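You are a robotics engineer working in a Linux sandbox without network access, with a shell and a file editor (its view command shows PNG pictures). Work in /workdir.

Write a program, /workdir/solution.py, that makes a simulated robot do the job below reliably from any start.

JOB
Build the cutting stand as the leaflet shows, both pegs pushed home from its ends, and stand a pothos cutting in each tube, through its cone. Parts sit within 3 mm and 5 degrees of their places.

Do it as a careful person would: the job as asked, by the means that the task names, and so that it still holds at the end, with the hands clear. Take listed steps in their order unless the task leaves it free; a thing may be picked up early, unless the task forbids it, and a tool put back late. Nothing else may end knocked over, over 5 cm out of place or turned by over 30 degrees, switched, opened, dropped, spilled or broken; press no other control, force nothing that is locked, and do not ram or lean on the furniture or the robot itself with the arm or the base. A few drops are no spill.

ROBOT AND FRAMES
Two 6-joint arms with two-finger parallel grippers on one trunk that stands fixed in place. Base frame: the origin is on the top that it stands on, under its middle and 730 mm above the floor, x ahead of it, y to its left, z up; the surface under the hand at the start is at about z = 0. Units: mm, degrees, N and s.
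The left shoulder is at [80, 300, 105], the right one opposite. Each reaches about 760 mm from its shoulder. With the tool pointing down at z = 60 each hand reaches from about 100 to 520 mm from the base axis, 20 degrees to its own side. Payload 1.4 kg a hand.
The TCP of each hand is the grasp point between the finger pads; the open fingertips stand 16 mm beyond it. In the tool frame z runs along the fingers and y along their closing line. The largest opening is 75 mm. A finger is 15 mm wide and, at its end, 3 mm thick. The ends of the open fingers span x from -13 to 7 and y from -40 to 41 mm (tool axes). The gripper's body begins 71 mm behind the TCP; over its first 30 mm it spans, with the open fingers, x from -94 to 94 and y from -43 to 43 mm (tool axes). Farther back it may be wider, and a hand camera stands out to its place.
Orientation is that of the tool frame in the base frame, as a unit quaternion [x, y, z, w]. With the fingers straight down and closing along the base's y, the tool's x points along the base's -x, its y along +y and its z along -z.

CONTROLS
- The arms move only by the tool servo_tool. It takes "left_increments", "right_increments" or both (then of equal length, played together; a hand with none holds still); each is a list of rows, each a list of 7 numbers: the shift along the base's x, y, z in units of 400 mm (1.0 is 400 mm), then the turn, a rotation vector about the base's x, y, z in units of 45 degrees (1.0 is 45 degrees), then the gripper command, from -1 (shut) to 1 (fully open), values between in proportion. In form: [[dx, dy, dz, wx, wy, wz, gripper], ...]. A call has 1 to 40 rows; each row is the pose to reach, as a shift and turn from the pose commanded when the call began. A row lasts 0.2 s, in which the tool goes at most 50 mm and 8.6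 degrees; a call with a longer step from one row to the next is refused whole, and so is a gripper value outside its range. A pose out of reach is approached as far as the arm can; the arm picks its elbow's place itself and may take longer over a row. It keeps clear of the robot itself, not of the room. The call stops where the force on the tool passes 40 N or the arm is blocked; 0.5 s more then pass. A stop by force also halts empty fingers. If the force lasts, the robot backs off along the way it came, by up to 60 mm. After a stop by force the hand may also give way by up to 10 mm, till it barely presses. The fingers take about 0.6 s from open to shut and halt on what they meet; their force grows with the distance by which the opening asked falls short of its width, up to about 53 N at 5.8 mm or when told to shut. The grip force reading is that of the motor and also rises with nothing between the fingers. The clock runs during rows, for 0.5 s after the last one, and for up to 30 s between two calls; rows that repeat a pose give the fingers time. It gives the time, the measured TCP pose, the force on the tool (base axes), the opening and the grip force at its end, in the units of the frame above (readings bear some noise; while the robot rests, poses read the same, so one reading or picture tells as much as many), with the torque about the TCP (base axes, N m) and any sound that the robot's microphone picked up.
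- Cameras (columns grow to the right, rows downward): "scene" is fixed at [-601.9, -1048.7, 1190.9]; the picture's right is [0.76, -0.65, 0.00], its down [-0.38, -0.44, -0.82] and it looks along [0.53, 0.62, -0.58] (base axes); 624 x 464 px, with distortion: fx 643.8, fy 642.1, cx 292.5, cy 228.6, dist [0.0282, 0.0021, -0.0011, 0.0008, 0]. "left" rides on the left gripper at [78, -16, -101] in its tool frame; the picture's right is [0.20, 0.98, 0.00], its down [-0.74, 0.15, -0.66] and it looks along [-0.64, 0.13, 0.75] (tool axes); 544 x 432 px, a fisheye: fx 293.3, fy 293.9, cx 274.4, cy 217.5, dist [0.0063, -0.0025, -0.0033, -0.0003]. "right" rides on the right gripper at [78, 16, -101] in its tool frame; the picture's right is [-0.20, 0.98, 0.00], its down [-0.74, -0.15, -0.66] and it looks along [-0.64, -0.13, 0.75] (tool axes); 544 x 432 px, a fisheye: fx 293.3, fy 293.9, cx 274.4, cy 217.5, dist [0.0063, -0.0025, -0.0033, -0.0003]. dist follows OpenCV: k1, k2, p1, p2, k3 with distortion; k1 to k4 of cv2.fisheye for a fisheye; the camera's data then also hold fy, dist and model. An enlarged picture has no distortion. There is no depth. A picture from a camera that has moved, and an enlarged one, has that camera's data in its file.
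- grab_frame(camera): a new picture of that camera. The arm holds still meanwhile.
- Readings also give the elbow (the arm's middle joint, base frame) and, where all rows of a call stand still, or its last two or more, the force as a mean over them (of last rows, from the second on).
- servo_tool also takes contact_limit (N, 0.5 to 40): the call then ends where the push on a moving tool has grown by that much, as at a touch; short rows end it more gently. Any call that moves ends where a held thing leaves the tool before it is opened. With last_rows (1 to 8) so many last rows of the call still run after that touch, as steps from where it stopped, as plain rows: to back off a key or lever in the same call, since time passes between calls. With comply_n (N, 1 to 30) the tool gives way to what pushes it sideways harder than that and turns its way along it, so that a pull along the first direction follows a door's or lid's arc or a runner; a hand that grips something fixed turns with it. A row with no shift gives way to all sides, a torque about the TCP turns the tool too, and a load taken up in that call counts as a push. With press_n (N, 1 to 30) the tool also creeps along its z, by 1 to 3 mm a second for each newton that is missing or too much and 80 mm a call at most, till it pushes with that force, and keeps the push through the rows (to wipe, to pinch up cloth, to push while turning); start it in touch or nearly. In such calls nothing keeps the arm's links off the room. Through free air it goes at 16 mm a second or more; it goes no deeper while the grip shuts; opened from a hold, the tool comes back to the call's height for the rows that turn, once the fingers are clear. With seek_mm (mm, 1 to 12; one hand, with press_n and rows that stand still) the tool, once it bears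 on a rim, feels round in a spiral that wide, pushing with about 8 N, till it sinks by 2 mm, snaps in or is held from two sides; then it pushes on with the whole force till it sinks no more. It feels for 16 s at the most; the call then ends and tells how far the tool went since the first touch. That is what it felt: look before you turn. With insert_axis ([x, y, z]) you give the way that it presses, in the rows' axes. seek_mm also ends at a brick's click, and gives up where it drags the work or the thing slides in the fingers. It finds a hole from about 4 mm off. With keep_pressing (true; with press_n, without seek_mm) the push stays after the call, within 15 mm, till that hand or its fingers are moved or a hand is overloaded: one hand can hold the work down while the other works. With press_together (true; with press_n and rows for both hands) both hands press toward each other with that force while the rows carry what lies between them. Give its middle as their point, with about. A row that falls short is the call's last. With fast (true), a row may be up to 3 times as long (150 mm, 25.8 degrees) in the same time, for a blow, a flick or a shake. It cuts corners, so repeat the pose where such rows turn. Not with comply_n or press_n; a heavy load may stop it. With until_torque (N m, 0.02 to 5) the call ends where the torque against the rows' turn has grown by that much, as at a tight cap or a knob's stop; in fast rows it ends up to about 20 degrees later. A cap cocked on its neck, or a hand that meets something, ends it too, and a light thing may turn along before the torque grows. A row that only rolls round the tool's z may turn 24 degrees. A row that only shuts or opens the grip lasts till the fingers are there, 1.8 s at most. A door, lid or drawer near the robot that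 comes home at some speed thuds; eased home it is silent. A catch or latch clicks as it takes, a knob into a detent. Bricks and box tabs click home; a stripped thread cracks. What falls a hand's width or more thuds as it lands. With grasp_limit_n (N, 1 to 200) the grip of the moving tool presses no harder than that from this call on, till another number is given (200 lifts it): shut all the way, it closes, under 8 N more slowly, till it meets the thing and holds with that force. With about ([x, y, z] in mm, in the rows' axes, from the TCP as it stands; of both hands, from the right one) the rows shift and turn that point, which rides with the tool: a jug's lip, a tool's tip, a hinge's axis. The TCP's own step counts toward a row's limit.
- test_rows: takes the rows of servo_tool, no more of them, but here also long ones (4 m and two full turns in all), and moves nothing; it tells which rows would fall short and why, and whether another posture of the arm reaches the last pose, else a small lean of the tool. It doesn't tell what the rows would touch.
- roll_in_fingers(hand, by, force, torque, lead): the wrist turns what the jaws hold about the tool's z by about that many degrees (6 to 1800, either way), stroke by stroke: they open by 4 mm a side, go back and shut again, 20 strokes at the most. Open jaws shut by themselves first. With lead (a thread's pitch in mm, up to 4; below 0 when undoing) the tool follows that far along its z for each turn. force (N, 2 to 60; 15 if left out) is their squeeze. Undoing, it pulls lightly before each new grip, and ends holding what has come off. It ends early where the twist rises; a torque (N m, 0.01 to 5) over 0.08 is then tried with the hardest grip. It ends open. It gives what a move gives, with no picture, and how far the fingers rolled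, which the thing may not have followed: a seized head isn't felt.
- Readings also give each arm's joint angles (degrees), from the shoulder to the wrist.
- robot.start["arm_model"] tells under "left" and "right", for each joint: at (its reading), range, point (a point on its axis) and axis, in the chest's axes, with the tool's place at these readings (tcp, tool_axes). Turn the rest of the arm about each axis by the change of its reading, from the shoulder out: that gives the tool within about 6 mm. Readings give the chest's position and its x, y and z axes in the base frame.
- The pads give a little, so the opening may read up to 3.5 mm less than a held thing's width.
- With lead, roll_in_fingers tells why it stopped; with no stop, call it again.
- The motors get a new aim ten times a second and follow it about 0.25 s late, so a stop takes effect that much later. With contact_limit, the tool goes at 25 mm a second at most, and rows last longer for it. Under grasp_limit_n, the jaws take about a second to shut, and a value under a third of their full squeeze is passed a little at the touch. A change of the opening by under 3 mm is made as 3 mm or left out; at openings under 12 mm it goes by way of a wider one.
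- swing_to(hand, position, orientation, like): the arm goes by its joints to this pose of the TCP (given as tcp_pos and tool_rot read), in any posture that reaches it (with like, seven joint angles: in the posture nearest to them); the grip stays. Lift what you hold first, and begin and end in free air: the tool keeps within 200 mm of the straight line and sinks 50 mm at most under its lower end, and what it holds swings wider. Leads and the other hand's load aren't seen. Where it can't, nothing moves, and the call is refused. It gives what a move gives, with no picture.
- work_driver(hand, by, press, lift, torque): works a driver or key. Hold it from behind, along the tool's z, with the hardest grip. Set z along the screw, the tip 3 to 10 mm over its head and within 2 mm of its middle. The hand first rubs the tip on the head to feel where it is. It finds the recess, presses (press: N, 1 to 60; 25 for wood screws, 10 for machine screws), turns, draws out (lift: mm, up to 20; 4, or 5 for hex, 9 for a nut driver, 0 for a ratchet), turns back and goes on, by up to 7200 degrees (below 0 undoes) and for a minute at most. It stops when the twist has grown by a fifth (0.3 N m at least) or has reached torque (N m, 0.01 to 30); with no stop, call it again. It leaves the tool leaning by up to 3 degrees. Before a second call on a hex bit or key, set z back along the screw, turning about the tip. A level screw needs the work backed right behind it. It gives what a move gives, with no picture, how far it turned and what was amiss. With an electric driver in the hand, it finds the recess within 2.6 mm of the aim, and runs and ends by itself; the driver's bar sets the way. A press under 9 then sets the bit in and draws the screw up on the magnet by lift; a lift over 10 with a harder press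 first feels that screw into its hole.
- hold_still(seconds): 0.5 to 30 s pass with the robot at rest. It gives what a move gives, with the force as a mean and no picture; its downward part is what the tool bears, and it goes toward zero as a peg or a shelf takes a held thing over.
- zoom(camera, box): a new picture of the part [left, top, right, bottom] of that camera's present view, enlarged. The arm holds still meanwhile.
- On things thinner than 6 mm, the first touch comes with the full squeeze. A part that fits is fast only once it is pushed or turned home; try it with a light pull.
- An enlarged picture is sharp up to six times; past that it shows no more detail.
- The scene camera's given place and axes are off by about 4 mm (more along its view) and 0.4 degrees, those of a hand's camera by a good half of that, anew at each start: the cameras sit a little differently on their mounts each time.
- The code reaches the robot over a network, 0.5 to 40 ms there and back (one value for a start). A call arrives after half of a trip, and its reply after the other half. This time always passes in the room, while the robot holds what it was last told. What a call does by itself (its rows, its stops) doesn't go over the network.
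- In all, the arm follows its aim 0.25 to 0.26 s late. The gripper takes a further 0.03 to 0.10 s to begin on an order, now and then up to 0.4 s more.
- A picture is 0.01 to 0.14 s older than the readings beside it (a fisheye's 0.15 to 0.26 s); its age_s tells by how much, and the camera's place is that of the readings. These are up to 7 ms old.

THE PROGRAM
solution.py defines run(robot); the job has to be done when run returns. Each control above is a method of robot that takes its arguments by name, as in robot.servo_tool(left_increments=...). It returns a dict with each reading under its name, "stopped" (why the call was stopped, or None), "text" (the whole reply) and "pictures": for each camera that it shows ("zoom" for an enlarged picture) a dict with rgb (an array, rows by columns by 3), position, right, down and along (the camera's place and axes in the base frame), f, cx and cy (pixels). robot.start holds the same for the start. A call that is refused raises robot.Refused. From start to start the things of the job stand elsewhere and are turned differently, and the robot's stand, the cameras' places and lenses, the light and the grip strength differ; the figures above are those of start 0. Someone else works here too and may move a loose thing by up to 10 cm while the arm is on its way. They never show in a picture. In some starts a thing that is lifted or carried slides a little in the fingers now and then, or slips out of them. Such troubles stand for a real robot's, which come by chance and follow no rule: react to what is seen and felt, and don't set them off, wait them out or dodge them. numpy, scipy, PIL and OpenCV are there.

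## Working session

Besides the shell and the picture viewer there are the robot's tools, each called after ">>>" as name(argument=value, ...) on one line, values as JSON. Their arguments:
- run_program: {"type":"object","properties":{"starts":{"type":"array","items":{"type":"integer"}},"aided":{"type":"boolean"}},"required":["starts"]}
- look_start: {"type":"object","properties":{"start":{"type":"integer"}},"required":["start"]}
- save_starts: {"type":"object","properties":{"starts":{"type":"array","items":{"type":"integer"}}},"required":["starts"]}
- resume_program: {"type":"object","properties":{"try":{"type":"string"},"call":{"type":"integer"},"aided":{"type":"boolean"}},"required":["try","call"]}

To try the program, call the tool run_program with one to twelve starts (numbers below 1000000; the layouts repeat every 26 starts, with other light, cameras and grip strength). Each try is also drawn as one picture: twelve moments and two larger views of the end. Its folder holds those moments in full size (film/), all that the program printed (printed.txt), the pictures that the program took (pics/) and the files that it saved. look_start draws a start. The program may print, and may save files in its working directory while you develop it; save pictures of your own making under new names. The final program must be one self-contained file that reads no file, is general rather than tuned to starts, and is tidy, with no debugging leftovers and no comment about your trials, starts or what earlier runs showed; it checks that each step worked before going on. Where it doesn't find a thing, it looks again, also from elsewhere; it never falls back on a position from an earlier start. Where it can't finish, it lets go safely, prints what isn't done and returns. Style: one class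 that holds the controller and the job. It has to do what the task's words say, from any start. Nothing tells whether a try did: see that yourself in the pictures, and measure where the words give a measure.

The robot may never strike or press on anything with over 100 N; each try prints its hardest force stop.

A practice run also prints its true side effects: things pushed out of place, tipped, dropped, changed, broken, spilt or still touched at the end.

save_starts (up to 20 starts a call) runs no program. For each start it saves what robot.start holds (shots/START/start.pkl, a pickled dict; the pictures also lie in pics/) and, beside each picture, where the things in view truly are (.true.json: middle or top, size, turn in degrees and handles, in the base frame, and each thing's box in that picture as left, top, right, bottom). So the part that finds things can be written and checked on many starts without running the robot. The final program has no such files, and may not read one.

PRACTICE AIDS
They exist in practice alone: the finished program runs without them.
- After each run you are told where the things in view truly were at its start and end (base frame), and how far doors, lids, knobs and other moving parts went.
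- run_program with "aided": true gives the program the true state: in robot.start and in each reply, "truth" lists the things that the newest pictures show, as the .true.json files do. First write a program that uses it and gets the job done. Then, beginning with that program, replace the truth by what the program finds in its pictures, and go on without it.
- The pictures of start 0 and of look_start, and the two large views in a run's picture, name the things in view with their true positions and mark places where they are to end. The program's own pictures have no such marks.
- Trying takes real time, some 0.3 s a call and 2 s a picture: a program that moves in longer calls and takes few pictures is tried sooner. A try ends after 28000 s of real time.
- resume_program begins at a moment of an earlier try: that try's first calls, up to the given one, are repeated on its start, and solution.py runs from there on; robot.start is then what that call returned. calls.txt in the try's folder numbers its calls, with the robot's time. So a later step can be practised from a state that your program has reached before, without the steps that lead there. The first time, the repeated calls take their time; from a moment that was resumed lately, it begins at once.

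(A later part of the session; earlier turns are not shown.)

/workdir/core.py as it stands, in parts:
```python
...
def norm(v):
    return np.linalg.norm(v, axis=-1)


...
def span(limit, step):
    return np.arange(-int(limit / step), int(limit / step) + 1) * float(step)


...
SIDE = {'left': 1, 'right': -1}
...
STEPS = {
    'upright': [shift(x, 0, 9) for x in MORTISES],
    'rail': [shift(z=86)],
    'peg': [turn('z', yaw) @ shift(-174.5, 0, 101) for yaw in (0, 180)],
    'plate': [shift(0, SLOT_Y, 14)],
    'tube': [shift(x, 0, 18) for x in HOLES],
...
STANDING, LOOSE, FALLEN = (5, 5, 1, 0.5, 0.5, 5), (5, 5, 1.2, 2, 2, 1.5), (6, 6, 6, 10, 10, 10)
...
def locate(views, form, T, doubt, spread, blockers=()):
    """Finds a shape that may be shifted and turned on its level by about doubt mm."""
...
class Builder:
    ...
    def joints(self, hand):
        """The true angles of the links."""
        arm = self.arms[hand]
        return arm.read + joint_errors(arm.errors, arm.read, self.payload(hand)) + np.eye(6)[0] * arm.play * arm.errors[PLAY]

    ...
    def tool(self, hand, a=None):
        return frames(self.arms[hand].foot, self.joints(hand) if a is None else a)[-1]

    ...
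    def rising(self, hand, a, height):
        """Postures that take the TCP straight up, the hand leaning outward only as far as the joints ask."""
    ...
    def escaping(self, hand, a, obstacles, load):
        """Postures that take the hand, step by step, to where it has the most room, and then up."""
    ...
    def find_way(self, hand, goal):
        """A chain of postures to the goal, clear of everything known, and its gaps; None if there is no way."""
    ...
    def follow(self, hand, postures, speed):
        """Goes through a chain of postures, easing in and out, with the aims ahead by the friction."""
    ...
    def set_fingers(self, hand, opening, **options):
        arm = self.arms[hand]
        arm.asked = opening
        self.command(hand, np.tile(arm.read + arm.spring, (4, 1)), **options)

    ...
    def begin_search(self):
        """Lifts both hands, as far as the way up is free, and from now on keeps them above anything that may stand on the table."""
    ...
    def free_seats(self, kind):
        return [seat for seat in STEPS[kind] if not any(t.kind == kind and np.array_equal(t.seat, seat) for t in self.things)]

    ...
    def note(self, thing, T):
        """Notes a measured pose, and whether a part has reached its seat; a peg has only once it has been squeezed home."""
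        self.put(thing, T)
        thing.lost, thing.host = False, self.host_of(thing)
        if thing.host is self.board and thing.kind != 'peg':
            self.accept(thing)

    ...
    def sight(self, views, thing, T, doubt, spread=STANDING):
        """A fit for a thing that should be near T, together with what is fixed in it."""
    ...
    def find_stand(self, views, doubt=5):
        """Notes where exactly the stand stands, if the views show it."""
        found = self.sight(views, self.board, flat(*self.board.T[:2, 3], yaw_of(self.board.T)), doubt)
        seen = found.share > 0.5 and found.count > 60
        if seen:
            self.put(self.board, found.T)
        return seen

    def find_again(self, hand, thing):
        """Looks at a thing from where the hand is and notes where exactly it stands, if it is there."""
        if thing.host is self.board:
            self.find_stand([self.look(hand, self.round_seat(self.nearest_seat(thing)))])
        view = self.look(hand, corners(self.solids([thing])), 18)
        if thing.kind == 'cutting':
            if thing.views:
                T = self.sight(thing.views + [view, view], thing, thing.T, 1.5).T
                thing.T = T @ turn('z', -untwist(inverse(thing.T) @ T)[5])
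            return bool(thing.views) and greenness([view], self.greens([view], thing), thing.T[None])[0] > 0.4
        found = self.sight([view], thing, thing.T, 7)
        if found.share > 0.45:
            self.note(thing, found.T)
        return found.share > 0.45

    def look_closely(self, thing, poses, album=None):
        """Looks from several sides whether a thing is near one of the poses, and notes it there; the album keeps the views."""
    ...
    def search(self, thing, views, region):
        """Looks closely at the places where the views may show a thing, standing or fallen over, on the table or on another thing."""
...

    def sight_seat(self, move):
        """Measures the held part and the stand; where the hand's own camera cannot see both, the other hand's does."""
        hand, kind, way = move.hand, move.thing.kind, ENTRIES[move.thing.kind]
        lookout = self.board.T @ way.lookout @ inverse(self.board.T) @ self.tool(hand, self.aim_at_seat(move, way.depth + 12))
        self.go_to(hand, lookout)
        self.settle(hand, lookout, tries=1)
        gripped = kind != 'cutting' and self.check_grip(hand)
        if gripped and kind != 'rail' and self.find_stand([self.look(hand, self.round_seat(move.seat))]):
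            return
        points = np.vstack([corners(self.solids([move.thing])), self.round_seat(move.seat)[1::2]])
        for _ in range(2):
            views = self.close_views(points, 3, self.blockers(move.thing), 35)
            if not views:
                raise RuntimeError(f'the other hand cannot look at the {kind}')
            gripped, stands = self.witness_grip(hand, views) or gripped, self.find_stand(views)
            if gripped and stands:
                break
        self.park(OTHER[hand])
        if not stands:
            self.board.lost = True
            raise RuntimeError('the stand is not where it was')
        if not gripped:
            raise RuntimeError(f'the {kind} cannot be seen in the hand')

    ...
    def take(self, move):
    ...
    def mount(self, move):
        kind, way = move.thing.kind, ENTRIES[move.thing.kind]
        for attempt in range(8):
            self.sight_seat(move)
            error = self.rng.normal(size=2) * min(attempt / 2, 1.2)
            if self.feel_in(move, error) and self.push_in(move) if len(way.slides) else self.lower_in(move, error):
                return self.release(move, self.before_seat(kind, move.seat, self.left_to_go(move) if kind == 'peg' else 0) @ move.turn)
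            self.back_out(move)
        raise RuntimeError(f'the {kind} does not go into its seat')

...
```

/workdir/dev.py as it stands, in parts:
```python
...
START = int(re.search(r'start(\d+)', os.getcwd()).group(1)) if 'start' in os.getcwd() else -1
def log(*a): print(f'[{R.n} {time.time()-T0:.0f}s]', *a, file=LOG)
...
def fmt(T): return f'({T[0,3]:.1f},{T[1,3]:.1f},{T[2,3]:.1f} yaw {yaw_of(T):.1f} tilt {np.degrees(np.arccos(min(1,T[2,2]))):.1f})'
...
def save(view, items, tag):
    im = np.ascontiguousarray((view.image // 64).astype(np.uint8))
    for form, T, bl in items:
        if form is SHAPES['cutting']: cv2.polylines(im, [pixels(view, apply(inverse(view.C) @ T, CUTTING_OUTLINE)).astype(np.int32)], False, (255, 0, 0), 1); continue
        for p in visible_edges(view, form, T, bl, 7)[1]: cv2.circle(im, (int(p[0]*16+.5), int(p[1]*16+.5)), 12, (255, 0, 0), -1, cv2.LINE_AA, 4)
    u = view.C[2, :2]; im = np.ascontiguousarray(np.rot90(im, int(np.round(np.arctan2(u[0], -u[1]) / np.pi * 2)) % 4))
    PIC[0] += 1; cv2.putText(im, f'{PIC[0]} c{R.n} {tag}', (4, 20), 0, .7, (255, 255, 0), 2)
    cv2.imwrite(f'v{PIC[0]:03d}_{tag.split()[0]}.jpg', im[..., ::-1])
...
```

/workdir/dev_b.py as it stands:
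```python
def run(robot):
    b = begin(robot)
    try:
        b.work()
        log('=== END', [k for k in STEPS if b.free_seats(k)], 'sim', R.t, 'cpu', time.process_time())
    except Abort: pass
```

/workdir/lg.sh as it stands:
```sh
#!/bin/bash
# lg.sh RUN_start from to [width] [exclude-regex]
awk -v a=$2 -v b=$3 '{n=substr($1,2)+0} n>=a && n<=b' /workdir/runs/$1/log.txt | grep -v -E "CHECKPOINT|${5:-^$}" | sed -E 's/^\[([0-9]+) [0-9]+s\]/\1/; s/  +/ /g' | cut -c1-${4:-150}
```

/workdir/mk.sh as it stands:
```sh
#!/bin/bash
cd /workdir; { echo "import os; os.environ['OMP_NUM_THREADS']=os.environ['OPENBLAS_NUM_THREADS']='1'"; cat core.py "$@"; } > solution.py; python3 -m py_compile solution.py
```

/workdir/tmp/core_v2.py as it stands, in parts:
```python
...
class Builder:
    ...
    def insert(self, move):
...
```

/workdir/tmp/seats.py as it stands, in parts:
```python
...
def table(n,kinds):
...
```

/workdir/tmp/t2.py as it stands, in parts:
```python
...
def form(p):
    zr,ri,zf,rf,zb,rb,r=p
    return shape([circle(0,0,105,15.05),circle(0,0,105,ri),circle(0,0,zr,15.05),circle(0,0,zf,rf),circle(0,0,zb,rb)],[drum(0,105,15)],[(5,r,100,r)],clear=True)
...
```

View /workdir/tmp/o.png

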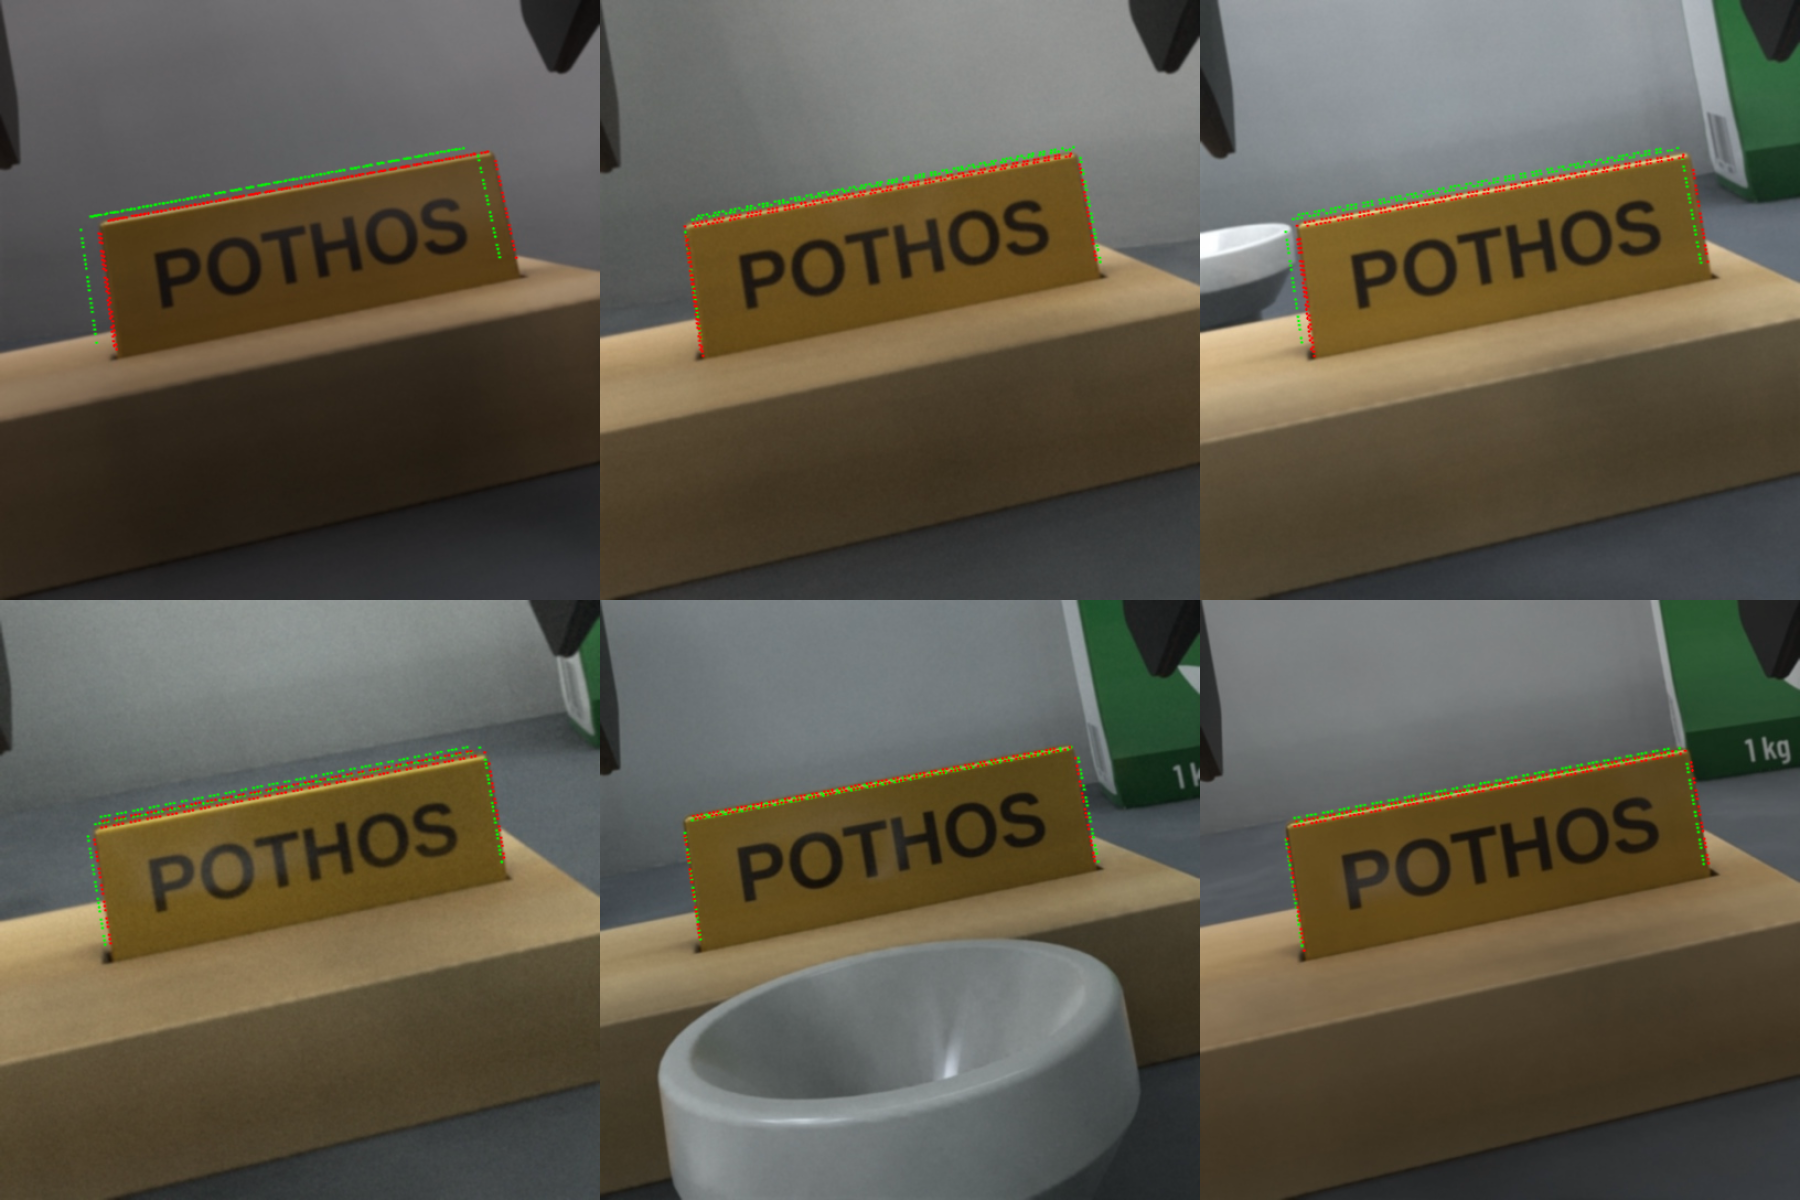

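```bash
cd /workdir; python3 - <<'E'
import sys
sys.path.insert(0,'/workdir/tmp'); from ed import Ed
e=Ed()
e.rep("""    turns = span(min(np.degrees(doubt / reach), 12), np.degrees(1.5 * step / reach)) if len(form.yaws) > 1 or abs(T[2, 2]) < 0.9 else (0,)
""","""    limit = min(np.degrees(doubt / reach), 12, spread[5] ** 2) * (len(form.yaws) > 1 or abs(T[2, 2]) < 0.9)
    turns = span(limit, np.degrees(1.5 * step / reach))
""")
e.rep("""            found = locate(views, form, T, doubt, LOOSE if thing.host and spread is STANDING else spread, blockers)
""","""            aligned = spread is STANDING and (thing.host or thing.kind == 'plate' and len(views) == 1)
            found = locate(views, form, T, doubt, LOOSE if aligned else spread, blockers)
""")
e.cut("    def begin_search(self):","    # ------------------------------------------------------------ looking",'''    def begin_search(self):
        """Lifts both hands, as far as there is a free way up, and from now on keeps them above anything that may stand on the table."""
        self.searching, top = False, 200 if self.board else 270
        for hand in SIDE:
            start, obstacles, ways = self.joints(hand), self.obstacles(hand, [t for t in self.things if t.lost]), []
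            for a in ([start], self.escaping(hand, start, obstacles, None)) if self.tool(hand)[2, 3] < top - 10 else ():
                a = np.vstack([a, self.rising(hand, a[-1], top - self.tool(hand, a[-1])[2, 3])[1:]])
                gaps = self.gaps(hand, a, obstacles)
                ways.append(a[:np.cumprod((gaps >= np.minimum(gaps[0] - 2, 5)).all(1)).sum()])
            a = max(ways, key=lambda a: min(self.tool(hand, a[-1])[2, 3], top - 20), default=[start])
            if len(a) > 1:
                self.follow(hand, a[1:], 80)
        self.searching = True

''')
e.save()
E
grep -nE "=== (take cutting|TROUBLE|cutting)" runs/032_start158/log.txt | cut -c1-210; grep -E "set_fingers \w+ (4\.|3\.)" runs/032_start158/log.txt | cut -c1-80
```

```text
349:[562 1240s] === TROUBLE the cone is not where it was ['take', 'take']
455:[741 1624s] === take cutting21 (282.9,220.7,4.1 yaw 159.7 tilt 85.5) left[0] cost 3.0 seat 108 tcp [ -4.   0. 142.] lean 90 a [ 25. -10. 138.  52.  -5. -78.]
474:[778 1741s] mount === cutting21 LOST host board (365.6,-180.3,23.0 yaw -53.9 tilt 0.1)
482:[794 1772s] find_lost === cutting21 SEATED host board (363.2,-183.6,19.8 yaw -71.9 tilt 3.5)
485:[808 1794s] === take cutting20 (307.4,391.7,2.7 yaw -33.1 tilt 84.9) left[0] cost 3.2 seat 36 tcp [ -4.   1. 142.] lean 90 a [-18.   2. 127.  50.   5.  73.]
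503:[846 1914s] mount === cutting20 LOST host board (366.6,-108.7,22.8 yaw -52.8 tilt 0.1)
511:[861 1942s] find_lost === cutting20 SEATED host board (371.1,-101.1,18.7 yaw -46.5 tilt 0.9)
515:[886 2004s] === take cutting22 (553.3,442.1,19.2 yaw 23.1 tilt 95.9) left[1] cost 8.3 RELAY (378.1,486.3,5.0 yaw -44.3 tilt 90.0) tcp [ 6. 12. 75.] lean 90 a [   9.   48.   61.   59.  -10. -107.]
556:[936 2080s] set_down === cutting22 LOST host None (378.1,486.3,5.0 yaw -44.3 tilt 90.0)
559:[950 2097s] find_lost === cutting22 loose host None (376.5,488.4,5.2 yaw -42.9 tilt 90.9)
561:[951 2099s] === take cutting23 (690.9,424.4,5.3 yaw -49.1 tilt 90.9) left[1] cost 9.9 seat -36 tcp [-11.   9. 159.] lean 75 a [  2.  57.  46.  66. -10. -36.]
580:[992 2219s] mount === cutting23 LOST host board (367.6,-36.1,22.7 yaw 54.0 tilt 0.0)
588:[1007 2244s] find_lost === cutting23 SEATED host board (371.7,-29.4,16.2 yaw 61.9 tilt 3.5)
590:[1008 2253s] === take cutting22 (376.5,488.4,5.2 yaw -42.9 tilt 90.9) left[0] cost 8.3 RELAY (213.6,160.6,5.0 yaw 148.7 tilt 90.0) tcp [ 10.  10. 142.] lean 90 a [ 24.   6. 124.  50.  -1. -24.]
620:[1045 2307s] set_down === cutting22 LOST host None (213.6,160.6,5.0 yaw 148.7 tilt 90.0)
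623:[1059 2321s] find_lost === cutting22 loose host None (214.7,160.4,5.4 yaw 148.6 tilt 91.0)
625:[1060 2322s] === take cutting22 (214.7,160.4,5.4 yaw 148.6 tilt 91.0) left[0] cost 5.0 seat -108 tcp [  9.  10. 142.] lean 90 a [  5.   2. 129.  50.   1. -54.]
655:[1108 2427s] mount === cutting22 LOST host board (368.1,36.1,23.5 yaw 87.6 tilt 0.2)
663:[1122 2453s] find_lost === cutting22 SEATED host board (379.0,29.3,24.5 yaw 98.0 tilt 7.3)
[751 1642s] set_fingers left 4.7 -> 4.8 force 4.6
[819 1813s] set_fingers left 4.7 -> 4.5 force 3.1
[899 2029s] set_fingers left 4.7 -> 5.3 force 0.0
[901 2031s] set_fingers left 4.7 -> 4.5 force 0.1
[903 2033s] set_fingers left 4.7 -> 3.9 force 0.1
[905 2035s] set_fingers left 4.7 -> 5.0 force 0.1
[907 2037s] set_fingers left 4.4 -> 3.9 force 0.0
[909 2040s] set_fingers left 4.4 -> 3.9 force 0.0
[911 2042s] set_fingers left 4.4 -> 3.9 force 0.1
[913 2044s] set_fingers left 4.4 -> 3.9 force 0.1
[915 2046s] set_fingers left 4.1000000000000005 -> 3.6 force 0.1
[917 2048s] set_fingers left 4.1000000000000005 -> 3.4 force 0.2
[919 2051s] set_fingers left 4.1000000000000005 -> 4.5 force 0.1
[921 2053s] set_fingers left 4.1000000000000005 -> 4.5 force 0.0
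[923 2055s] set_fingers left 3.8000000000000007 -> 3.1 force 0.0
[925 2057s] set_fingers left 3.8000000000000007 -> 2.5 force 53.9
[965 2124s] set_fingers left 4.7 -> 5.0 force 7.2
[1018 2270s] set_fingers left 4.7 -> 5.6 force 2.3
[1020 2272s] set_fingers left 4.7 -> 5.0 force 0.2
[1022 2274s] set_fingers left 4.7 -> 5.3 force 0.1
[1024 2276s] set_fingers left 4.7 -> 4.8 force 1.2
[1026 2278s] set_fingers left 4.7 -> 4.8 force 0.8
[1028 2280s] set_fingers left 4.7 -> 5.6 force 0.1
[1030 2281s] set_fingers left 4.7 -> 5.3 force 0.0
[1032 2283s] set_fingers left 4.7 -> 4.8 force 0.1
[1034 2285s] set_fingers left 4.4 -> 4.2 force 3.7
[1072 2340s] set_fingers left 4.7 -> 4.8 force 2.9
[1074 2341s] set_fingers left 4.7 -> 5.3 force 0.1
[1076 2343s] set_fingers left 4.7 -> 4.8 force 1.3
[1078 2345s] set_fingers left 4.7 -> 5.3 force 0.0
[1080 2347s] set_fingers left 4.7 -> 4.8 force 0.7
[1082 2352s] set_fingers left 4.7 -> 5.0 force 0.2
[1084 2354s] set_fingers left 4.7 -> 4.2 force 3.3
```

```bash
cd /workdir; ./lg.sh 032_start158 862 935 200 'set_fingers|offset'; for s in 162 179; do echo; echo $s; grep -E "=== (take cutting|TROUBLE)|set_fingers \w+ (4\.|3\.|2\.)" runs/032_start$s/log.txt | sed -n '/take cutting/,$p' | awk '/set_fingers/{printf "%s>%s/%s ", substr($5,1,3),$7,$9; next}{print ""; print substr($0,1,200)}'; done
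```

```text
874 fit_cutting 4 pic 236 score 0.86 [ 0.4 -0.3 -1.3 0.6 -0.9 -7.1] (553.3,442.1,18.0 yaw 23.1 tilt 95.9)
886 fit_cutting 4 pic 240 score 0.84 [ 1.2 -0.2 -0.9 0.2 0.8 -7.8] (690.9,424.4,3.3 yaw -49.1 tilt 90.9)
886 === take cutting22 (553.3,442.1,19.2 yaw 23.1 tilt 95.9) left[1] cost 8.3 RELAY (378.1,486.3,5.0 yaw -44.3 tilt 90.0) tcp [ 6. 12. 75.] lean 90 a [ 9. 48. 61. 59. -10. -107.]
889 settle True [-0.2 -0.5 -0.6] rot [ 0.1 0.2 -0.1]
890 fit_cutting 6 pic 241 score 0.89 [-1.1 -0.8 0.6 0.1 0.1 0.1] (553.1,441.5,17.9 yaw 23.2 tilt 95.9)
894 settle False [ 0.1 0.2 -3.2] rot [-0. 0. 0.1]
898 settle False [ 0.6 -0.3 2.5] rot [-0.1 -0.4 -0. ]
925 REPLY servo_tool tcp [595.9, 380.4, 31.7] [169.3, -594.6, 389.8] {'grasp_limit_n': 200} stopped in row 4 (left hand): the held thing left the tool; the commanded pose is now the measured one ['sto
927 fit_cutting 1 pic 242 score 0.58 [ -0.3 0. 2.8 -0.2 -13.4 -3.3] (550.8,437.1,67.9 yaw 16.9 tilt 109.0)
927 green_share 0.93 marks 14
929 fit_cutting 1 pic 243 score 0.61 [ -0.4 0. 2.8 -0.2 -13.4 -4. ] (372.5,488.5,49.9 yaw -51.1 tilt 102.8)
929 green_share 1.00 marks 14
931 settle True [-0.8 -0.3 -0.8] rot [-0. 0.2 -0.1]

162

[323 694s] === take cutting22 (470.3,627.6,3.3 yaw -45.1 tilt 90.2) left[0] cost 5.0 RELAY (181.0,681.2,5.0 yaw 6.2 tilt 89.0) tcp [-12.   9. 146.] lean 75 a [ 36.  24. 101.  41.  -3.  -8.]
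4.7>4.8/4.1 
[686 1505s] === TROUBLE the tube is not where it was ['take', 'take']

[1467 2815s] === take cutting20 (80.3,665.6,3.7 yaw -74.5 tilt 84.3) left[0] cost 5.5 seat 108 tcp [ -9.   2. 147.] lean 60 a [ 60.  -3. 131.  44. -28. -41.]
4.7>4.8/0.5 4.7>4.8/0.0 4.7>5.5/0.1 4.7>5.2/0.1 4.4>5.2/0.1 4.4>4.4/0.1 4.4>5.2/0.1 4.4>4.1/0.0 4.1>4.1/0.1 4.1>4.4/0.1 4.1>4.8/0.0 4.1>3.7/0.2 3.8>3.0/0.1 3.8>4.1/0.0 3.8>4.4/0.0 3.8>3.0/0.1 3.5>3.7/0.0 3.5>3.7/0.2 3.5>3.3/0.1 3.5>2.6/0.1 3.2>3.3/0.0 3.2>3.0/0.0 3.2>3.7/0.2 3.2>3.3/0.0 
[1528 2879s] === TROUBLE the fingers missed the cutting ['take', 'take']

[1544 2897s] === take cutting22 (182.4,681.3,5.5 yaw 7.7 tilt 91.0) left[0] cost 8.4 seat 36 tcp [-10.  11. 139.] lean 60 a [ 53.  -6. 138.  25. -22. -39.]
4.7>4.8/1.2 4.7>6.3/2.6 4.7>5.2/2.8 4.7>4.8/3.1 
[1627 3068s] === take cutting21 (152.7,804.5,2.7 yaw -45.7 tilt 85.1) left[0] cost 6.0 seat -108 tcp [ -9.   1. 147.] lean 60 a [ 81.  12. 116.  27.   1.   5.]
4.7>4.4/2.1 4.7>4.8/1.6 4.7>4.4/2.2 4.7>5.2/0.1 4.7>5.2/0.1 4.7>5.2/1.5 4.7>4.8/4.3 
[1688 3205s] === take cutting20 (95.4,668.7,6.7 yaw 11.6 tilt 91.4) left[0] cost 6.9 seat 108 tcp [-12.   9. 139.] lean 60 a [ 69. -19. 148.  24. -16. -27.]
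4.7>4.8/0.7 4.7>4.8/3.0 4.7>5.5/0.0 4.7>4.4/1.6 4.7>4.8/1.5 4.7>4.8/1.6 4.7>5.2/2.0 4.7>4.4/4.2 
[1754 3348s] === take cutting19 (295.4,777.8,2.7 yaw -64.4 tilt 84.4) left[0] cost 6.7 RELAY (291.6,206.0,5.7 yaw 121.4 tilt 84.0) tcp [ -5.   0. 143.] lean 75 a [ 57.  33.  85.  54.  -5. -28.]
4.7>5.2/0.3 4.7>4.1/0.3 4.7>4.4/0.0 4.7>4.8/0.0 4.4>4.1/0.7 4.4>4.1/0.6 4.4>4.1/0.3 4.4>4.1/0.1 4.1>4.4/0.0 4.1>5.2/0.0 4.1>4.1/1.1 4.1>4.1/0.6 3.8>3.7/0.8 3.8>4.4/0.0 3.8>4.1/0.0 3.8>4.1/0.1 3.5>3.3/0.1 3.5>3.0/0.1 3.5>4.1/0.1 3.5>4.4/0.2 3.2>3.0/0.1 3.2>4.1/0.0 3.2>4.1/0.1 3.2>3.3/0.0 
[1816 3427s] === TROUBLE the fingers missed the cutting ['take', 'take']

[1832 3447s] === take cutting19 (360.6,757.8,5.1 yaw -31.5 tilt 90.9) left[0] cost 9.3 RELAY (199.9,534.7,5.0 yaw 5.2 tilt 90.0) tcp [-11.   9. 151.] lean 60 a [ 56.  15. 116.  18.  -2.  -1.]
4.7>4.8/4.0 
[1868 3499s] === take cutting19 (200.0,534.2,5.7 yaw 6.4 tilt 91.1) left[0] cost 7.6 seat -36 tcp [ -9.  10. 142.] lean 90 a [ 16. -18. 146.  53.  -1. 100.]
4.7>5.5/2.4 4.7>5.2/1.0 4.7>4.8/4.1 
179

[845 1989s] === take cutting21 (476.3,175.5,3.8 yaw 72.9 tilt 85.1) left[0] cost 6.3 seat 108 tcp [ -5.  10. 142.] lean 90 a [ 10.  56.  67.  27.  55. -30.]
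4.7>5.0/0.7 4.7>4.8/2.8 4.7>5.0/0.2 4.7>5.5/0.0 4.7>5.0/0.0 4.7>4.0/0.0 4.7>4.0/0.0 4.7>4.0/0.0 4.4>3.8/0.0 4.4>3.5/0.0 4.4>3.8/0.0 4.4>5.2/0.0 4.1>4.8/0.0 4.1>3.5/0.2 4.1>5.0/0.1 4.1>4.0/0.1 3.8>3.8/0.2 3.8>3.0/0.1 3.8>4.2/0.1 3.8>4.5/0.1 3.5>3.2/0.0 3.5>4.5/0.1 3.5>3.0/0.1 3.5>4.0/0.0 
[910 2071s] === TROUBLE the fingers missed the cutting ['take', 'take']

[938 2110s] === take cutting22 (394.7,263.4,5.1 yaw -61.0 tilt 90.9) right[0] cost 6.7 seat 36 tcp [ 10.  11. 151.] lean 60 a [71. 47. 65. 44. 19. 37.]
4.7>4.8/2.3 4.7>4.5/4.3 
[1009 2265s] === take cutting23 (501.3,437.1,2.7 yaw -117.3 tilt 83.8) left[1] cost 7.6 seat -36 tcp [-15.   2. 164.] lean 60 a [ 19.  -1. 128.  30.   2.   4.]
4.7>5.8/0.1 4.7>4.5/0.1 4.7>5.5/0.0 4.7>5.2/0.0 4.4>4.5/0.1 4.4>5.0/0.1 4.4>4.0/0.1 4.4>4.2/0.0 4.1>4.5/0.1 4.1>3.5/0.0 4.1>4.8/0.1 4.1>3.5/0.1 3.8>3.2/0.1 3.8>4.2/0.0 3.8>4.5/0.1 3.8>3.0/0.0 3.5>3.5/0.1 3.5>3.0/0.1 3.5>4.0/0.0 3.5>3.8/0.1 3.2>3.5/0.0 3.2>3.0/0.0 3.2>4.2/0.0 3.2>2.5/0.0 
[1070 2324s] === TROUBLE the fingers missed the cutting ['take', 'take']

[1097 2354s] === take cutting20 (207.1,528.4,4.0 yaw 19.2 tilt 84.8) left[0] cost 3.4 seat -108 tcp [ -4.   0. 142.] lean 90 a [34. 26. 96. 54.  3. 39.]
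4.7>5.0/1.2 4.7>4.8/2.4 4.7>4.5/2.9 4.7>4.8/2.7 4.7>4.8/2.0 4.7>5.0/0.8 4.7>4.8/4.8 
[1160 2509s] === take cutting23 (503.6,422.1,4.4 yaw -82.8 tilt 90.6) left[0] cost 8.1 seat -36 tcp [-12.   9. 146.] lean 75 a [ 19.  10. 118.  37.   3.  13.]
4.7>5.5/0.0 4.7>5.5/0.1 4.7>5.0/2.1 4.7>4.5/4.7 
[1221 2664s] === take cutting21 (470.8,188.3,4.0 yaw 108.6 tilt 90.5) left[1] cost 14.8 RELAY (130.1,43.2,6.0 yaw 15.9 tilt 90.0) tcp [-12.   9.  91.] lean 105 a [ -9.  56.  46.  65.  -7. -27.]
4.7>5.5/0.1 4.7>5.0/0.9 4.7>4.8/4.1 
[1268 2769s] === take cutting21 (138.9,44.1,6.8 yaw 12.7 tilt 91.0) right[0] cost 8.0 seat 108 tcp [-12.   9. 139.] lean 60 a [ 54. -17. 145.  30. -22. -43.]
4.7>5.5/0.1 4.7>4.8/3.1 
```

```bash
cd /workdir; python3 - <<'E'
import glob,re,collections
seqs=[]
for f in sorted(glob.glob('runs/0[23][0-9]_start*/log.txt')):
    if int(f[5:8])<30: continue
    cur=None
    for l in open(f):
        if '=== take cutting' in l: cur=[]; seqs.append((f[5:17],cur))
        m=re.search(r'set_fingers \w+ ([\d.]+) -> ([\d.]+) force ([\d.]+)',l)
        if m and cur is not None and 2<float(m[1])<5: cur.append(tuple(round(float(x),1) for x in m.groups()))
ok=[(n,s) for n,s in seqs if s and s[-1][2]>1.7]
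print(len(seqs),len(ok),collections.Counter(len(s) for n,s in ok))
d=collections.defaultdict(list)
for n,s in ok:
    if s[-1][2]>12: print('KICK',n,s[-3:]); continue
    for a,o,fo in s: d[round(o*2.5)/2.5].append(fo)
for o in sorted(d): print(o,sorted(d[o]))
print([(n,s[-1]) for n,s in ok if s[-1][0]<4.7])
E
```

```text
44 38 Counter({1: 12, 2: 8, 3: 6, 7: 3, 4: 2, 6: 2, 5: 2, 14: 1, 9: 1, 8: 1})
KICK 032_start158 [(4.1, 4.5, 0.0), (3.8, 3.1, 0.0), (3.8, 2.5, 53.9)]
4.0 [3.2, 3.3, 3.7]
4.4 [1.6, 1.8, 2.0, 2.1, 2.2, 2.2, 2.8, 2.9, 3.1, 3.1, 4.2, 4.3, 4.7]
4.8 [0.1, 0.1, 0.2, 0.2, 0.5, 0.6, 0.7, 0.7, 0.8, 0.8, 0.9, 1.2, 1.2, 1.2, 1.3, 1.5, 1.6, 1.6, 1.6, 2.0, 2.0, 2.1, 2.2, 2.3, 2.4, 2.4, 2.4, 2.6, 2.6, 2.7, 2.9, 3.0, 3.0, 3.0, 3.1, 3.1, 3.1, 3.1, 3.3, 3.3, 3.3, 3.4, 3.4, 3.5, 3.5, 3.5, 3.6, 3.6, 3.6, 3.7, 3.9, 4.0, 4.1, 4.1, 4.1, 4.2, 4.3, 4.6, 4.6, 4.8, 5.1, 5.4, 7.2]
5.2 [0.0, 0.0, 0.1, 0.1, 0.1, 0.1, 0.2, 0.2, 0.4, 1.0, 1.3, 1.4, 1.5, 2.0, 2.1, 2.7, 2.8]
5.6 [0.0, 0.0, 0.0, 0.0, 0.0, 0.0, 0.0, 0.0, 0.1, 0.1, 0.1, 0.1, 0.1, 0.1, 0.2, 2.3, 2.4]
6.4 [2.6]
[('032_start158', (3.8, 2.5, 53.9)), ('032_start158', (4.4, 4.2, 3.7)), ('032_start169', (4.4, 4.2, 3.2))]
```

```bash
cd /workdir; python3 - <<'E'
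import sys
sys.path.insert(0,'/workdir/tmp'); from ed import Ed
e=Ed()
e.cut("        opening, forces = 4.7, []","    def take(self, move):",'''        for count in range(24):
            self.set_fingers(hand, 4.7 if count < 8 else 4.4, grasp_limit_n=200)
            force = self.reply[hand + '_finger_force']
            if force > np.interp(count, (7, 15), (3, 1.8)) or force < 0.6 and self.arms[hand].opening < 4.6:
                return
            self.set_fingers(hand, self.rng.uniform(8.5, 12))

''')
e.save()
E
for s in 166 169; do echo $s; grep -E -B7 -A9 "TROUBLE the right" runs/032_start$s/log.txt | cut -c1-230; done; grep -h "TROUBLE" runs/032_*/log.txt | cut -d' ' -f5- | cut -c1-60 | sort | uniq -c; grep -hE "=== END" runs/032_*/log.txt
```

```text
166
[401 941s] offset peg14 gap 0.6 aside 0.6
[401 941s] squeeze_home === peg14 SEATED host board (464.4,16.1,101.1 yaw -93.8 tilt 0.1)
[402 942s] CHECKPOINT plate call 402 166_937.6
[402 942s] === take plate9 (622.4,-538.7,11.7 yaw -57.4 tilt 0.0) right[0] cost 6.2 seat 0 tcp [-0. -6. 28.] lean 60 a [-34.  64.  41.  42. -52. -49.]
[403 943s] set_fingers right 75 -> 75.1 force 0.0
[406 951s] settle False [0.2 1.2 0.6] rot [0.3 0.1 0.1]
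[407 952s] locate plate 1 pic 62 share 0.89 n 179 moved [ 3.  -4.6 -1.2 -0.6  0.4  8.2] (620.1,-543.7,10.5 yaw -49.2 tilt 0.7)
[407 952s] === TROUBLE the right arm cannot reach that far ['take', 'take', 'close_in', 'glide', 'reach']
[408 952s] CHECKPOINT plate call 408 166_954.7
[418 966s] locate plate 3 pic 65 share 0.86 n 269 moved [ 0.1  4.  -0.   0.4 -0.2 -8.2] (623.2,-541.2,10.5 yaw -57.4 tilt 0.3)
[418 966s] find_lost === plate9 loose host rack (623.2,-541.2,10.5 yaw -57.4 tilt 0.3)
[419 967s] CHECKPOINT plate call 419 166_976.8
[419 967s] === take plate9 (623.2,-541.2,10.5 yaw -57.4 tilt 0.3) right[0] cost 7.5 seat 0 tcp [-0. -6. 31.] lean 62 a [-35.  64.  42.  40. -54. -49.]
[420 968s] set_fingers right 75 -> 75.1 force 0.1
[422 973s] settle True [-0.  -0.1  0.2] rot [0.  0.1 0. ]
[423 973s] locate plate 1 pic 66 share 1.00 n 177 moved [ 0.8  0.4 -0.4 -0.   0.1  0. ] (624.0,-541.7,10.1 yaw -57.4 tilt 0.4)
[427 980s] settle True [-0.4  0.1 -0.9] rot [ 0.1  0.2 -0.1]
169
[1011 2310s] fit_cutting 6 pic 212 score 0.95 [-0.8 -0.4  0.4  0.1  0.  -0.8] (208.1,-1.5,2.9 yaw -132.0 tilt 90.4)
[1015 2318s] settle False [ 1.2  0.6 -0.1] rot [0.  0.1 0.1]
[1019 2326s] settle True [0.  0.1 0.2] rot [ 0.  -0.1 -0.1]
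[1021 2328s] set_fingers right 4.7 -> 4.6 force 5.1
[1023 2331s] fit_cutting 1 pic 213 score 0.48 [ 0.   0.   0.3  0.  -1.2  0.2] (206.6,-3.1,29.6 yaw -130.8 tilt 89.4)
[1023 2331s] green_share 1.00 marks 8
[1023 2332s] go FAILED right [ 33.4 -37.  135.9  -8.7   3.    0.3]
[1023 2332s] === TROUBLE the right arm finds no free way ['g', 'mount', 'sight_seat', 'go_to']
[1024 2334s] CHECKPOINT cutting call 1024 169_2433.2
[1026 2339s] fit_cutting 1 pic 214 score 0.48 [ 0.   0.   0.3 -0.  -1.1  0.2] (158.0,-163.7,33.3 yaw -175.6 tilt 88.9)
[1026 2339s] green_share 1.00 marks 8
[1028 2344s] settle True [-0.3 -0.5 -0.8] rot [-0.1  0.1 -0.1]
[1031 2348s] set_fingers right 22 -> 22.4 force 0.0
[1033 2351s] settle True [-1.   0.3 -0.1] rot [-0.1  0.1 -0.1]
[1033 2351s] set_down === cutting21 LOST host None (157.7,-164.3,5.0 yaw -176.9 tilt 90.0)
[1034 2352s] CHECKPOINT cutting call 1034 169_2454.0
[1047 2370s] fit_cutting 4 pic 218 score 0.92 [-2.1 -0.1  1.9  1.4  0.1  4. ] (160.5,-162.2,4.6 yaw -176.9 tilt 90.9)
      1 a cutting is not where it was ['next_move', 'cheapest', 'mov
      3 no plate can be brought to its seat []
      3 row 1 steps farther than a row can; nothing moved ['g', 'fin
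      1 row 1 steps farther than a row can; nothing moved ['survey',
      2 row 1 steps farther than a row can; nothing moved ['take_sto
      1 the board cannot be found ['g', 'find_lost', 'g', 'find_lost
      1 the board cannot be found ['g', 'find_lost']
      5 the cone is not where it was ['take', 'take']
      1 the cone slipped out of the right hand ['g', 'mount', 'sight
      2 the cutting is not where it was ['take', 'take']
      4 the fingers missed the cutting ['take', 'take']
      1 the plate slipped out of the right hand ['g', 'mount', 'back
      1 the plate slipped out of the right hand ['g', 'mount', 'sigh
      1 the right arm cannot reach that far ['take', 'take', 'close_
      1 the right arm finds no free way ['g', 'mount', 'sight_seat',
      1 the tube is not where it was ['take', 'take']
[1123 2459s] === END [] sim 2623.6 cpu 221.533802958
[1918 3614s] === END [] sim 4278.2 cpu 297.015285562
[1033 2413s] === END [] sim 2524.3 cpu 190.072487987
[1351 3194s] === END [] sim 3271.4 cpu 257.447718845
[1243 2828s] === END [] sim 2944.9 cpu 256.464976798
[1033 2365s] === END [] sim 2414.9 cpu 194.291020709
[1324 2910s] === END [] sim 3097.3 cpu 230.086607261
```

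```bash
cd /workdir; for f in runs/032_*/log.txt; do awk -v f=$f '/=== take/{t=$0} /locate|fit_cutting/{l=$0} /TROUBLE.*not where/{print f; print substr(t,1,110); print substr(l,1,130); w=1} /find_lost ===/{if(w){print substr($0,1,120); w=0}}' $f; done
```

```text
runs/032_start158/log.txt
[557 1230s] === take cone13 (417.2,-455.8,0.4 yaw 0.0 tilt 0.0) right[0] cost 2.3 seat 108 tcp [ 0.  0. 26.] l
[562 1240s] locate cone 1 pic 131 share 0.04 n 20 moved [-0.2 -0.  -0.  -0.   0.   0. ] (417.0,-455.8,0.4 yaw 0.0 tilt 0.0)
[604 1310s] find_lost === cone13 loose host None (353.5,-420.4,0.5 yaw -0.0 tilt 0.1)
runs/032_start162/log.txt
[682 1498s] === take tube18 (498.7,769.3,-0.0 yaw -0.0 tilt 0.1) left[0] cost 5.1 seat -36 tcp [ -3.  -3. 100.
[686 1505s] locate tube 1 pic 124 share 0.39 n 150 moved [-1.6 -0.4 -1.   0.1  0.  -0. ] (497.0,768.9,-1.0 yaw 0.0 tilt 0.1)
[697 1524s] find_lost === tube18 loose host None (497.2,769.7,-1.8 yaw 0.0 tilt 0.2)
runs/032_start166/log.txt
[584 1365s] === take cone13 (383.1,-492.7,0.5 yaw 0.0 tilt 0.0) right[0] cost 2.3 seat 108 tcp [ 0.  0. 26.] l
[589 1375s] locate cone 1 pic 112 share 0.00 n 0 moved [0. 0. 0. 0. 0. 0.] (383.1,-492.7,0.5 yaw 0.0 tilt 0.0)
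[631 1440s] find_lost === cone13 loose host None (409.4,-447.9,0.2 yaw 0.0 tilt 0.2)
runs/032_start169/log.txt
[1114 2527s] === take cutting22 (562.5,453.8,52.1 yaw -124.6 tilt 108.0) left[0] cost 5.6 seat -36 tcp [ -3.  
[1119 2540s] fit_cutting 6 pic 247 score 0.59 [-3.4  9.  -6.7  8.5  1.4  0. ] (561.8,454.6,74.3 yaw -123.3 tilt 116.5)
[1133 2555s] find_lost === cutting22 loose host None (567.1,464.6,89.8 yaw -117.0 tilt 122.6)
runs/032_start171/log.txt
[878 2003s] === take cone13 (299.4,-399.9,8.8 yaw -104.0 tilt 59.1) right[0] cost 3.4 seat -36 tcp [ 0.  0. 26
[882 2013s] locate cone 1 pic 192 share 0.42 n 193 moved [-2.1 -1.7 -0.2 -2.  -0.  -0. ] (298.1,-398.3,10.5 yaw -104.0 tilt 59.1)
[893 2027s] find_lost === cone13 loose host None (299.4,-400.0,8.7 yaw -104.0 tilt 59.1)
runs/032_start171/log.txt
[937 2132s] === take cutting22 (580.5,140.8,3.0 yaw 123.4 tilt 85.4) left[0] cost 10.5 seat 108 tcp [ -9.  12.
[995 2299s] fit_cutting 4 pic 225 score 0.51 [-25.3 -32.6  20.1 -19.9  -8.6 -33.1] (447.8,184.4,69.7 yaw -3.2 tilt 93.8)
[1009 2315s] find_lost === cutting23 loose host None (439.1,206.2,50.6 yaw -7.8 tilt 89.6)
runs/032_start171/log.txt
[1010 2318s] === take cutting23 (439.1,206.2,50.6 yaw -7.8 tilt 89.6) left[0] cost 5.8 seat 36 tcp [-12.  -9. 
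[1014 2325s] fit_cutting 6 pic 230 score 0.56 [0.3 1.3 0.7 0.1 0.  1.7] (438.9,206.9,49.1 yaw -7.9 tilt 89.5)
[1066 2396s] find_lost === cutting23 loose host None (447.9,233.1,94.2 yaw 177.0 tilt 124.9)
runs/032_start179/log.txt
[729 1734s] === take cone10 (550.9,-330.3,0.1 yaw 0.0 tilt 0.0) right[0] cost 3.5 seat -36 tcp [ 0.  0. 26.] l
[733 1740s] locate cone 1 pic 161 share 0.45 n 213 moved [-1.6 -0.9 -0.1 -0.   0.  -0. ] (549.4,-331.2,-0.0 yaw -0.0 tilt 0.0)
[744 1757s] find_lost === cone10 loose host None (550.4,-332.0,-0.8 yaw 0.0 tilt 0.1)
runs/032_start179/log.txt
[745 1760s] === take cone11 (74.1,-55.7,-0.0 yaw -0.0 tilt 0.0) right[0] cost 3.1 seat -108 tcp [ 0.  0. 26.] 
[749 1767s] locate cone 1 pic 168 share 0.43 n 185 moved [-1.2  0.8  0.2 -0.  -0.   0. ] (72.9,-54.9,0.2 yaw 0.0 tilt 0.0)
[762 1789s] find_lost === cone11 loose host None (74.0,-56.1,0.7 yaw -0.0 tilt 0.0)
```

```bash
cd /workdir; cat tmp/fall.py; cat tmp/why.py | head -40; ls state | grep ^178; ls tmp/st | tr '\n' ' '
```

```text
from pl import *
def upto(n,kind,rng):
    b=state(n)
    for k,seats in STEPS.items():
        L=b.loose(k);m=len(seats) if k!=kind else rng.integers(len(seats))
        for t,s in list(zip(L,seats))[:m]: t.T=b.board.T@s;t.seat=s;t.host=b.board
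        if k==kind: return b
def trial(n,kind,ri,rng):
    b=upto(n,kind,rng);t=b.loose(kind)[0]
    for o in b.loose(kind)[1:]: o.kind_='x'
    rest=rests(kind)[ri]
    for _ in range(200):
        T=flat(*rng.uniform((150,-450,0),(520,450,360)))@rest;t.T=T;t.host=None
        if b.gap(t,b.solids([o for o in b.things if o is not t]))>3: break
    t.moves=0;others=b.loose(kind)[1:];lo=b.loose
    b.loose=lambda *k:[x for x in lo(*k) if len(k)>1 or x not in others]
    out=[f'({T[0,3]:.0f},{T[1,3]:.0f},{yaw_of(T@inverse(rest)):.0f})']
    for it in range(7):
        m=b.next_move(kind,b.free_seats(kind)[:1])
        if not m: return False,out+['STUCK']
        out.append(desc(b,m).split(' ',1)[1]+('' if m.thing is t else '*'))
        if m.seat is not None: return True,out
        m.thing.T=toppled(m.thing.kind,m.leave.stations[0])@m.turn;m.thing.moves+=1;m.thing.host=None
    return False,out
if __name__=='__main__':
  for kind in sys.argv[2:]:
    kind,ris=kind.split(":")
    for ri in map(int,ris):
        rng=np.random.default_rng(ri)
        for k in range(int(sys.argv[1])):
            t0=time.time();n=[0,1,5,9,12,14,23,25][k%8];ok,out=trial(n,kind,ri,rng);print(kind,ri,n,'OK ' if ok else 'BAD',' | '.join(out),f'{time.time()-t0:.0f}s',flush=True)
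from pl import *
from collections import Counter
def why(b,t,part,T=None,turns=None,hands=SIDE,rise=(0,)):
    T=t.T if T is None else T;turns=part.symmetry if turns is None else turns
    g,k=grid(np.arange(len(part.grips)),np.arange(len(turns))).T
    for h in hands:
      for r in rise:
        P=shift(z=r)@T@turns[k]@part.grips[g];a=b.solve(h,P);s=b.slack(h,a)
        f=hand_balls(h,part.opening);low=apply(P,f[:,:3])[...,2].min(1)
        i=np.flatnonzero((s>1.5)&(low>-.3))
        if not len(i): print('  ',h,r,'no reach; best slack',s[low>-.3].max().round(1) if (low>-.3).any() else None, a[np.argmax(np.where(low>-.3,s,-999))].round(),'reachable but low',low[s>1.5].max().round(1) if (s>1.5).any() else None);continue
        groups=[(f'{o.kind}{o.serial}',b.solids([o])) for o in b.things if o is not t]+[('room',b.room),('arm',moved(b.arm_solids(OTHER[h],a=parked(OTHER[h])),np.eye(4),8))]
        i=i[::len(i)//300+1]
        G=np.array([b.clearance(h,a[i],S,part.opening,floor=-50,far=20) for _,S in groups]);fl=b.clearance(h,a[i],[],part.opening,far=20);sf=b.clearance(h,a[i],[],part.opening,floor=-50,far=20)
        G=np.vstack([sf,G,fl+2]);names=['self']+[n for n,_ in groups]+['floor']
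        o=np.argsort(-G.min(0))[:3]
        print('  ',h,r,len(i),'reach; ok',(G.min(0)>3).sum(),[(names[G[:,j].argmin()],round(G[:,j].min(),1),'lean',round(np.degrees(np.arccos(-part.grips[g[i[j]]][2,2]))),'at',part.grips[g[i[j]]][:3,3].round().tolist()) for j in o])
def case(n,serial,strip=(),rise=(0,)):
    b=state(n);t=[t for t in b.things if t.serial==serial][0]
    b.things=[o for o in b.things if o is t or o.kind not in strip]
    print(n,t.kind,serial,t.T[:3,3].round(),'z',t.T[:3,2].round(2),'yaw',yaw_of(t.T).round(),'lying_on',[o.serial for o in b.lying_on(t)])
    for p in GRIPS[t.kind]: why(b,t,p,turns=turn('z', [(np.degrees(np.arctan2(t.T[2, 1], t.T[2, 0])) + 7.5) % 15 - 7.5]) if t.kind=='cutting' else None,rise=rise,hands=SIDE)
    return b,t
if __name__=='__main__':
    S=('tube','cone','peg','rail','upright','plate')
    for n,s in ((2,21),(2,23),(4,21),(8,21),(20,21),(20,22),(22,20),(22,21),(22,23),(23,21),(24,21),(24,22),(6,15)): case(n,s,S)
    for n,s in ((3,10),(13,14),(16,11),(15,7),(18,10),(0,15)): case(n,s)
178_1017.8.pkl
178_1060.5.pkl
178_1142.3.pkl
178_1179.9.pkl
178_1225.5.pkl
178_1353.9.pkl
178_1355.4.pkl
178_1356.8.pkl
178_638.2.pkl
178_721.2.pkl
178_791.8.pkl
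178_916.0.pkl
0.pkl 1.pkl 10.pkl 10s.pkl 11.pkl 12.pkl 13.pkl 13s.pkl 14.pkl 15.pkl 16.pkl 16s.pkl 17.pkl 17s.pkl 18.pkl 19.pkl 2.pkl 20.pkl 20s.pkl 22.pkl 23.pkl 24.pkl 24s.pkl 25.pkl 2s.pkl 3.pkl 4.pkl 5.pkl 6.pkl 6s.pkl 7.pkl 8.pkl 9.pkl 
```

```bash
cd /workdir; python3 - <<'E'
import sys
sys.path.insert(0,'/workdir/tmp'); from ed import Ed
e=Ed()
e.rep('''        found = self.sight([view], thing, thing.T, 7)
        if found.share > 0.45:
            self.note(thing, found.T)
        return found.share > 0.45
''','''        found = self.sight([view], thing, thing.T, 7)
        seen = found.share > (0.35 if norm((found.T - thing.T)[:3, 3]) < 4 and thing.kind in ('tube', 'cone') else 0.45)
        if seen:
            self.note(thing, found.T)
        return seen
''')
e.rep('''    def sight_seat(self, move):
        """Measures the held part and the stand; where the hand's own camera cannot see both, the other hand's does."""''','''    def sight_seat(self, move, witnessed):
        """Measures the held part and the stand; where that is asked or the hand's own camera cannot see both, the other hand's does."""''')
e.rep("if gripped and kind != 'rail' and self.find_stand(","if gripped and not witnessed and self.find_stand(")
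e.rep("            self.sight_seat(move)\n","            self.sight_seat(move, kind == 'rail' or attempt % 3 == 2)\n")
e.save()
E
cat > dev_d.py <<'E'
DROPS = {182: [('tube', 4), ('cutting', 2)], 183: [('cone', 4), ('cutting', 1)], 185: [('tube', 3), ('cutting', 3)], 186: [('cone', 3), ('cutting', 4)],
         187: [('tube', 4), ('cutting', 4)], 189: [('cone', 4), ('cutting', 2)], 190: [('tube', 2), ('cutting', 3)], 191: [('cone', 2), ('cutting', 3)],
         193: [('tube', 4), ('cutting', 3)], 194: [('cone', 4), ('cutting', 4)]}
MAXTROUBLE = 12; MAXTIME = 5000
_go = Builder.go
def go(b, hand, goal):
    held = b.arms[hand].held
    done = b.__dict__.setdefault('dropped', [])
    key = held and (held.kind, len(STEPS[held.kind]) - len(b.free_seats(held.kind)) + 1)
    if held and key in DROPS.get(START, ()) and key not in done and b.arms[hand].move.seat is not None:
        done.append(key); way = b.find_way(hand, goal)
        if way:
            share = np.random.default_rng(START + len(done)).uniform(0.05, 0.95); n = int(share * len(way[0])) + 1
            b.follow(hand, way[0][:n], np.clip(5 * way[1][:n], 45, 190))
            log('=== INJECT', key, f'{share:.2f}', fmt(held.T)); b.set_fingers(hand, min(b.arms[hand].opening + 7, 75))
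    return _go(b, hand, goal)
Builder.go = go
E
./mk.sh dev.py dev_d.py dev_b.py; cd tmp; (nice -n 19 python3 fall.py 8 tube:1 cone:123 upright:12 peg:1234 plate:1 > fall.txt 2>&1 &)
```

```text
(no output)
```

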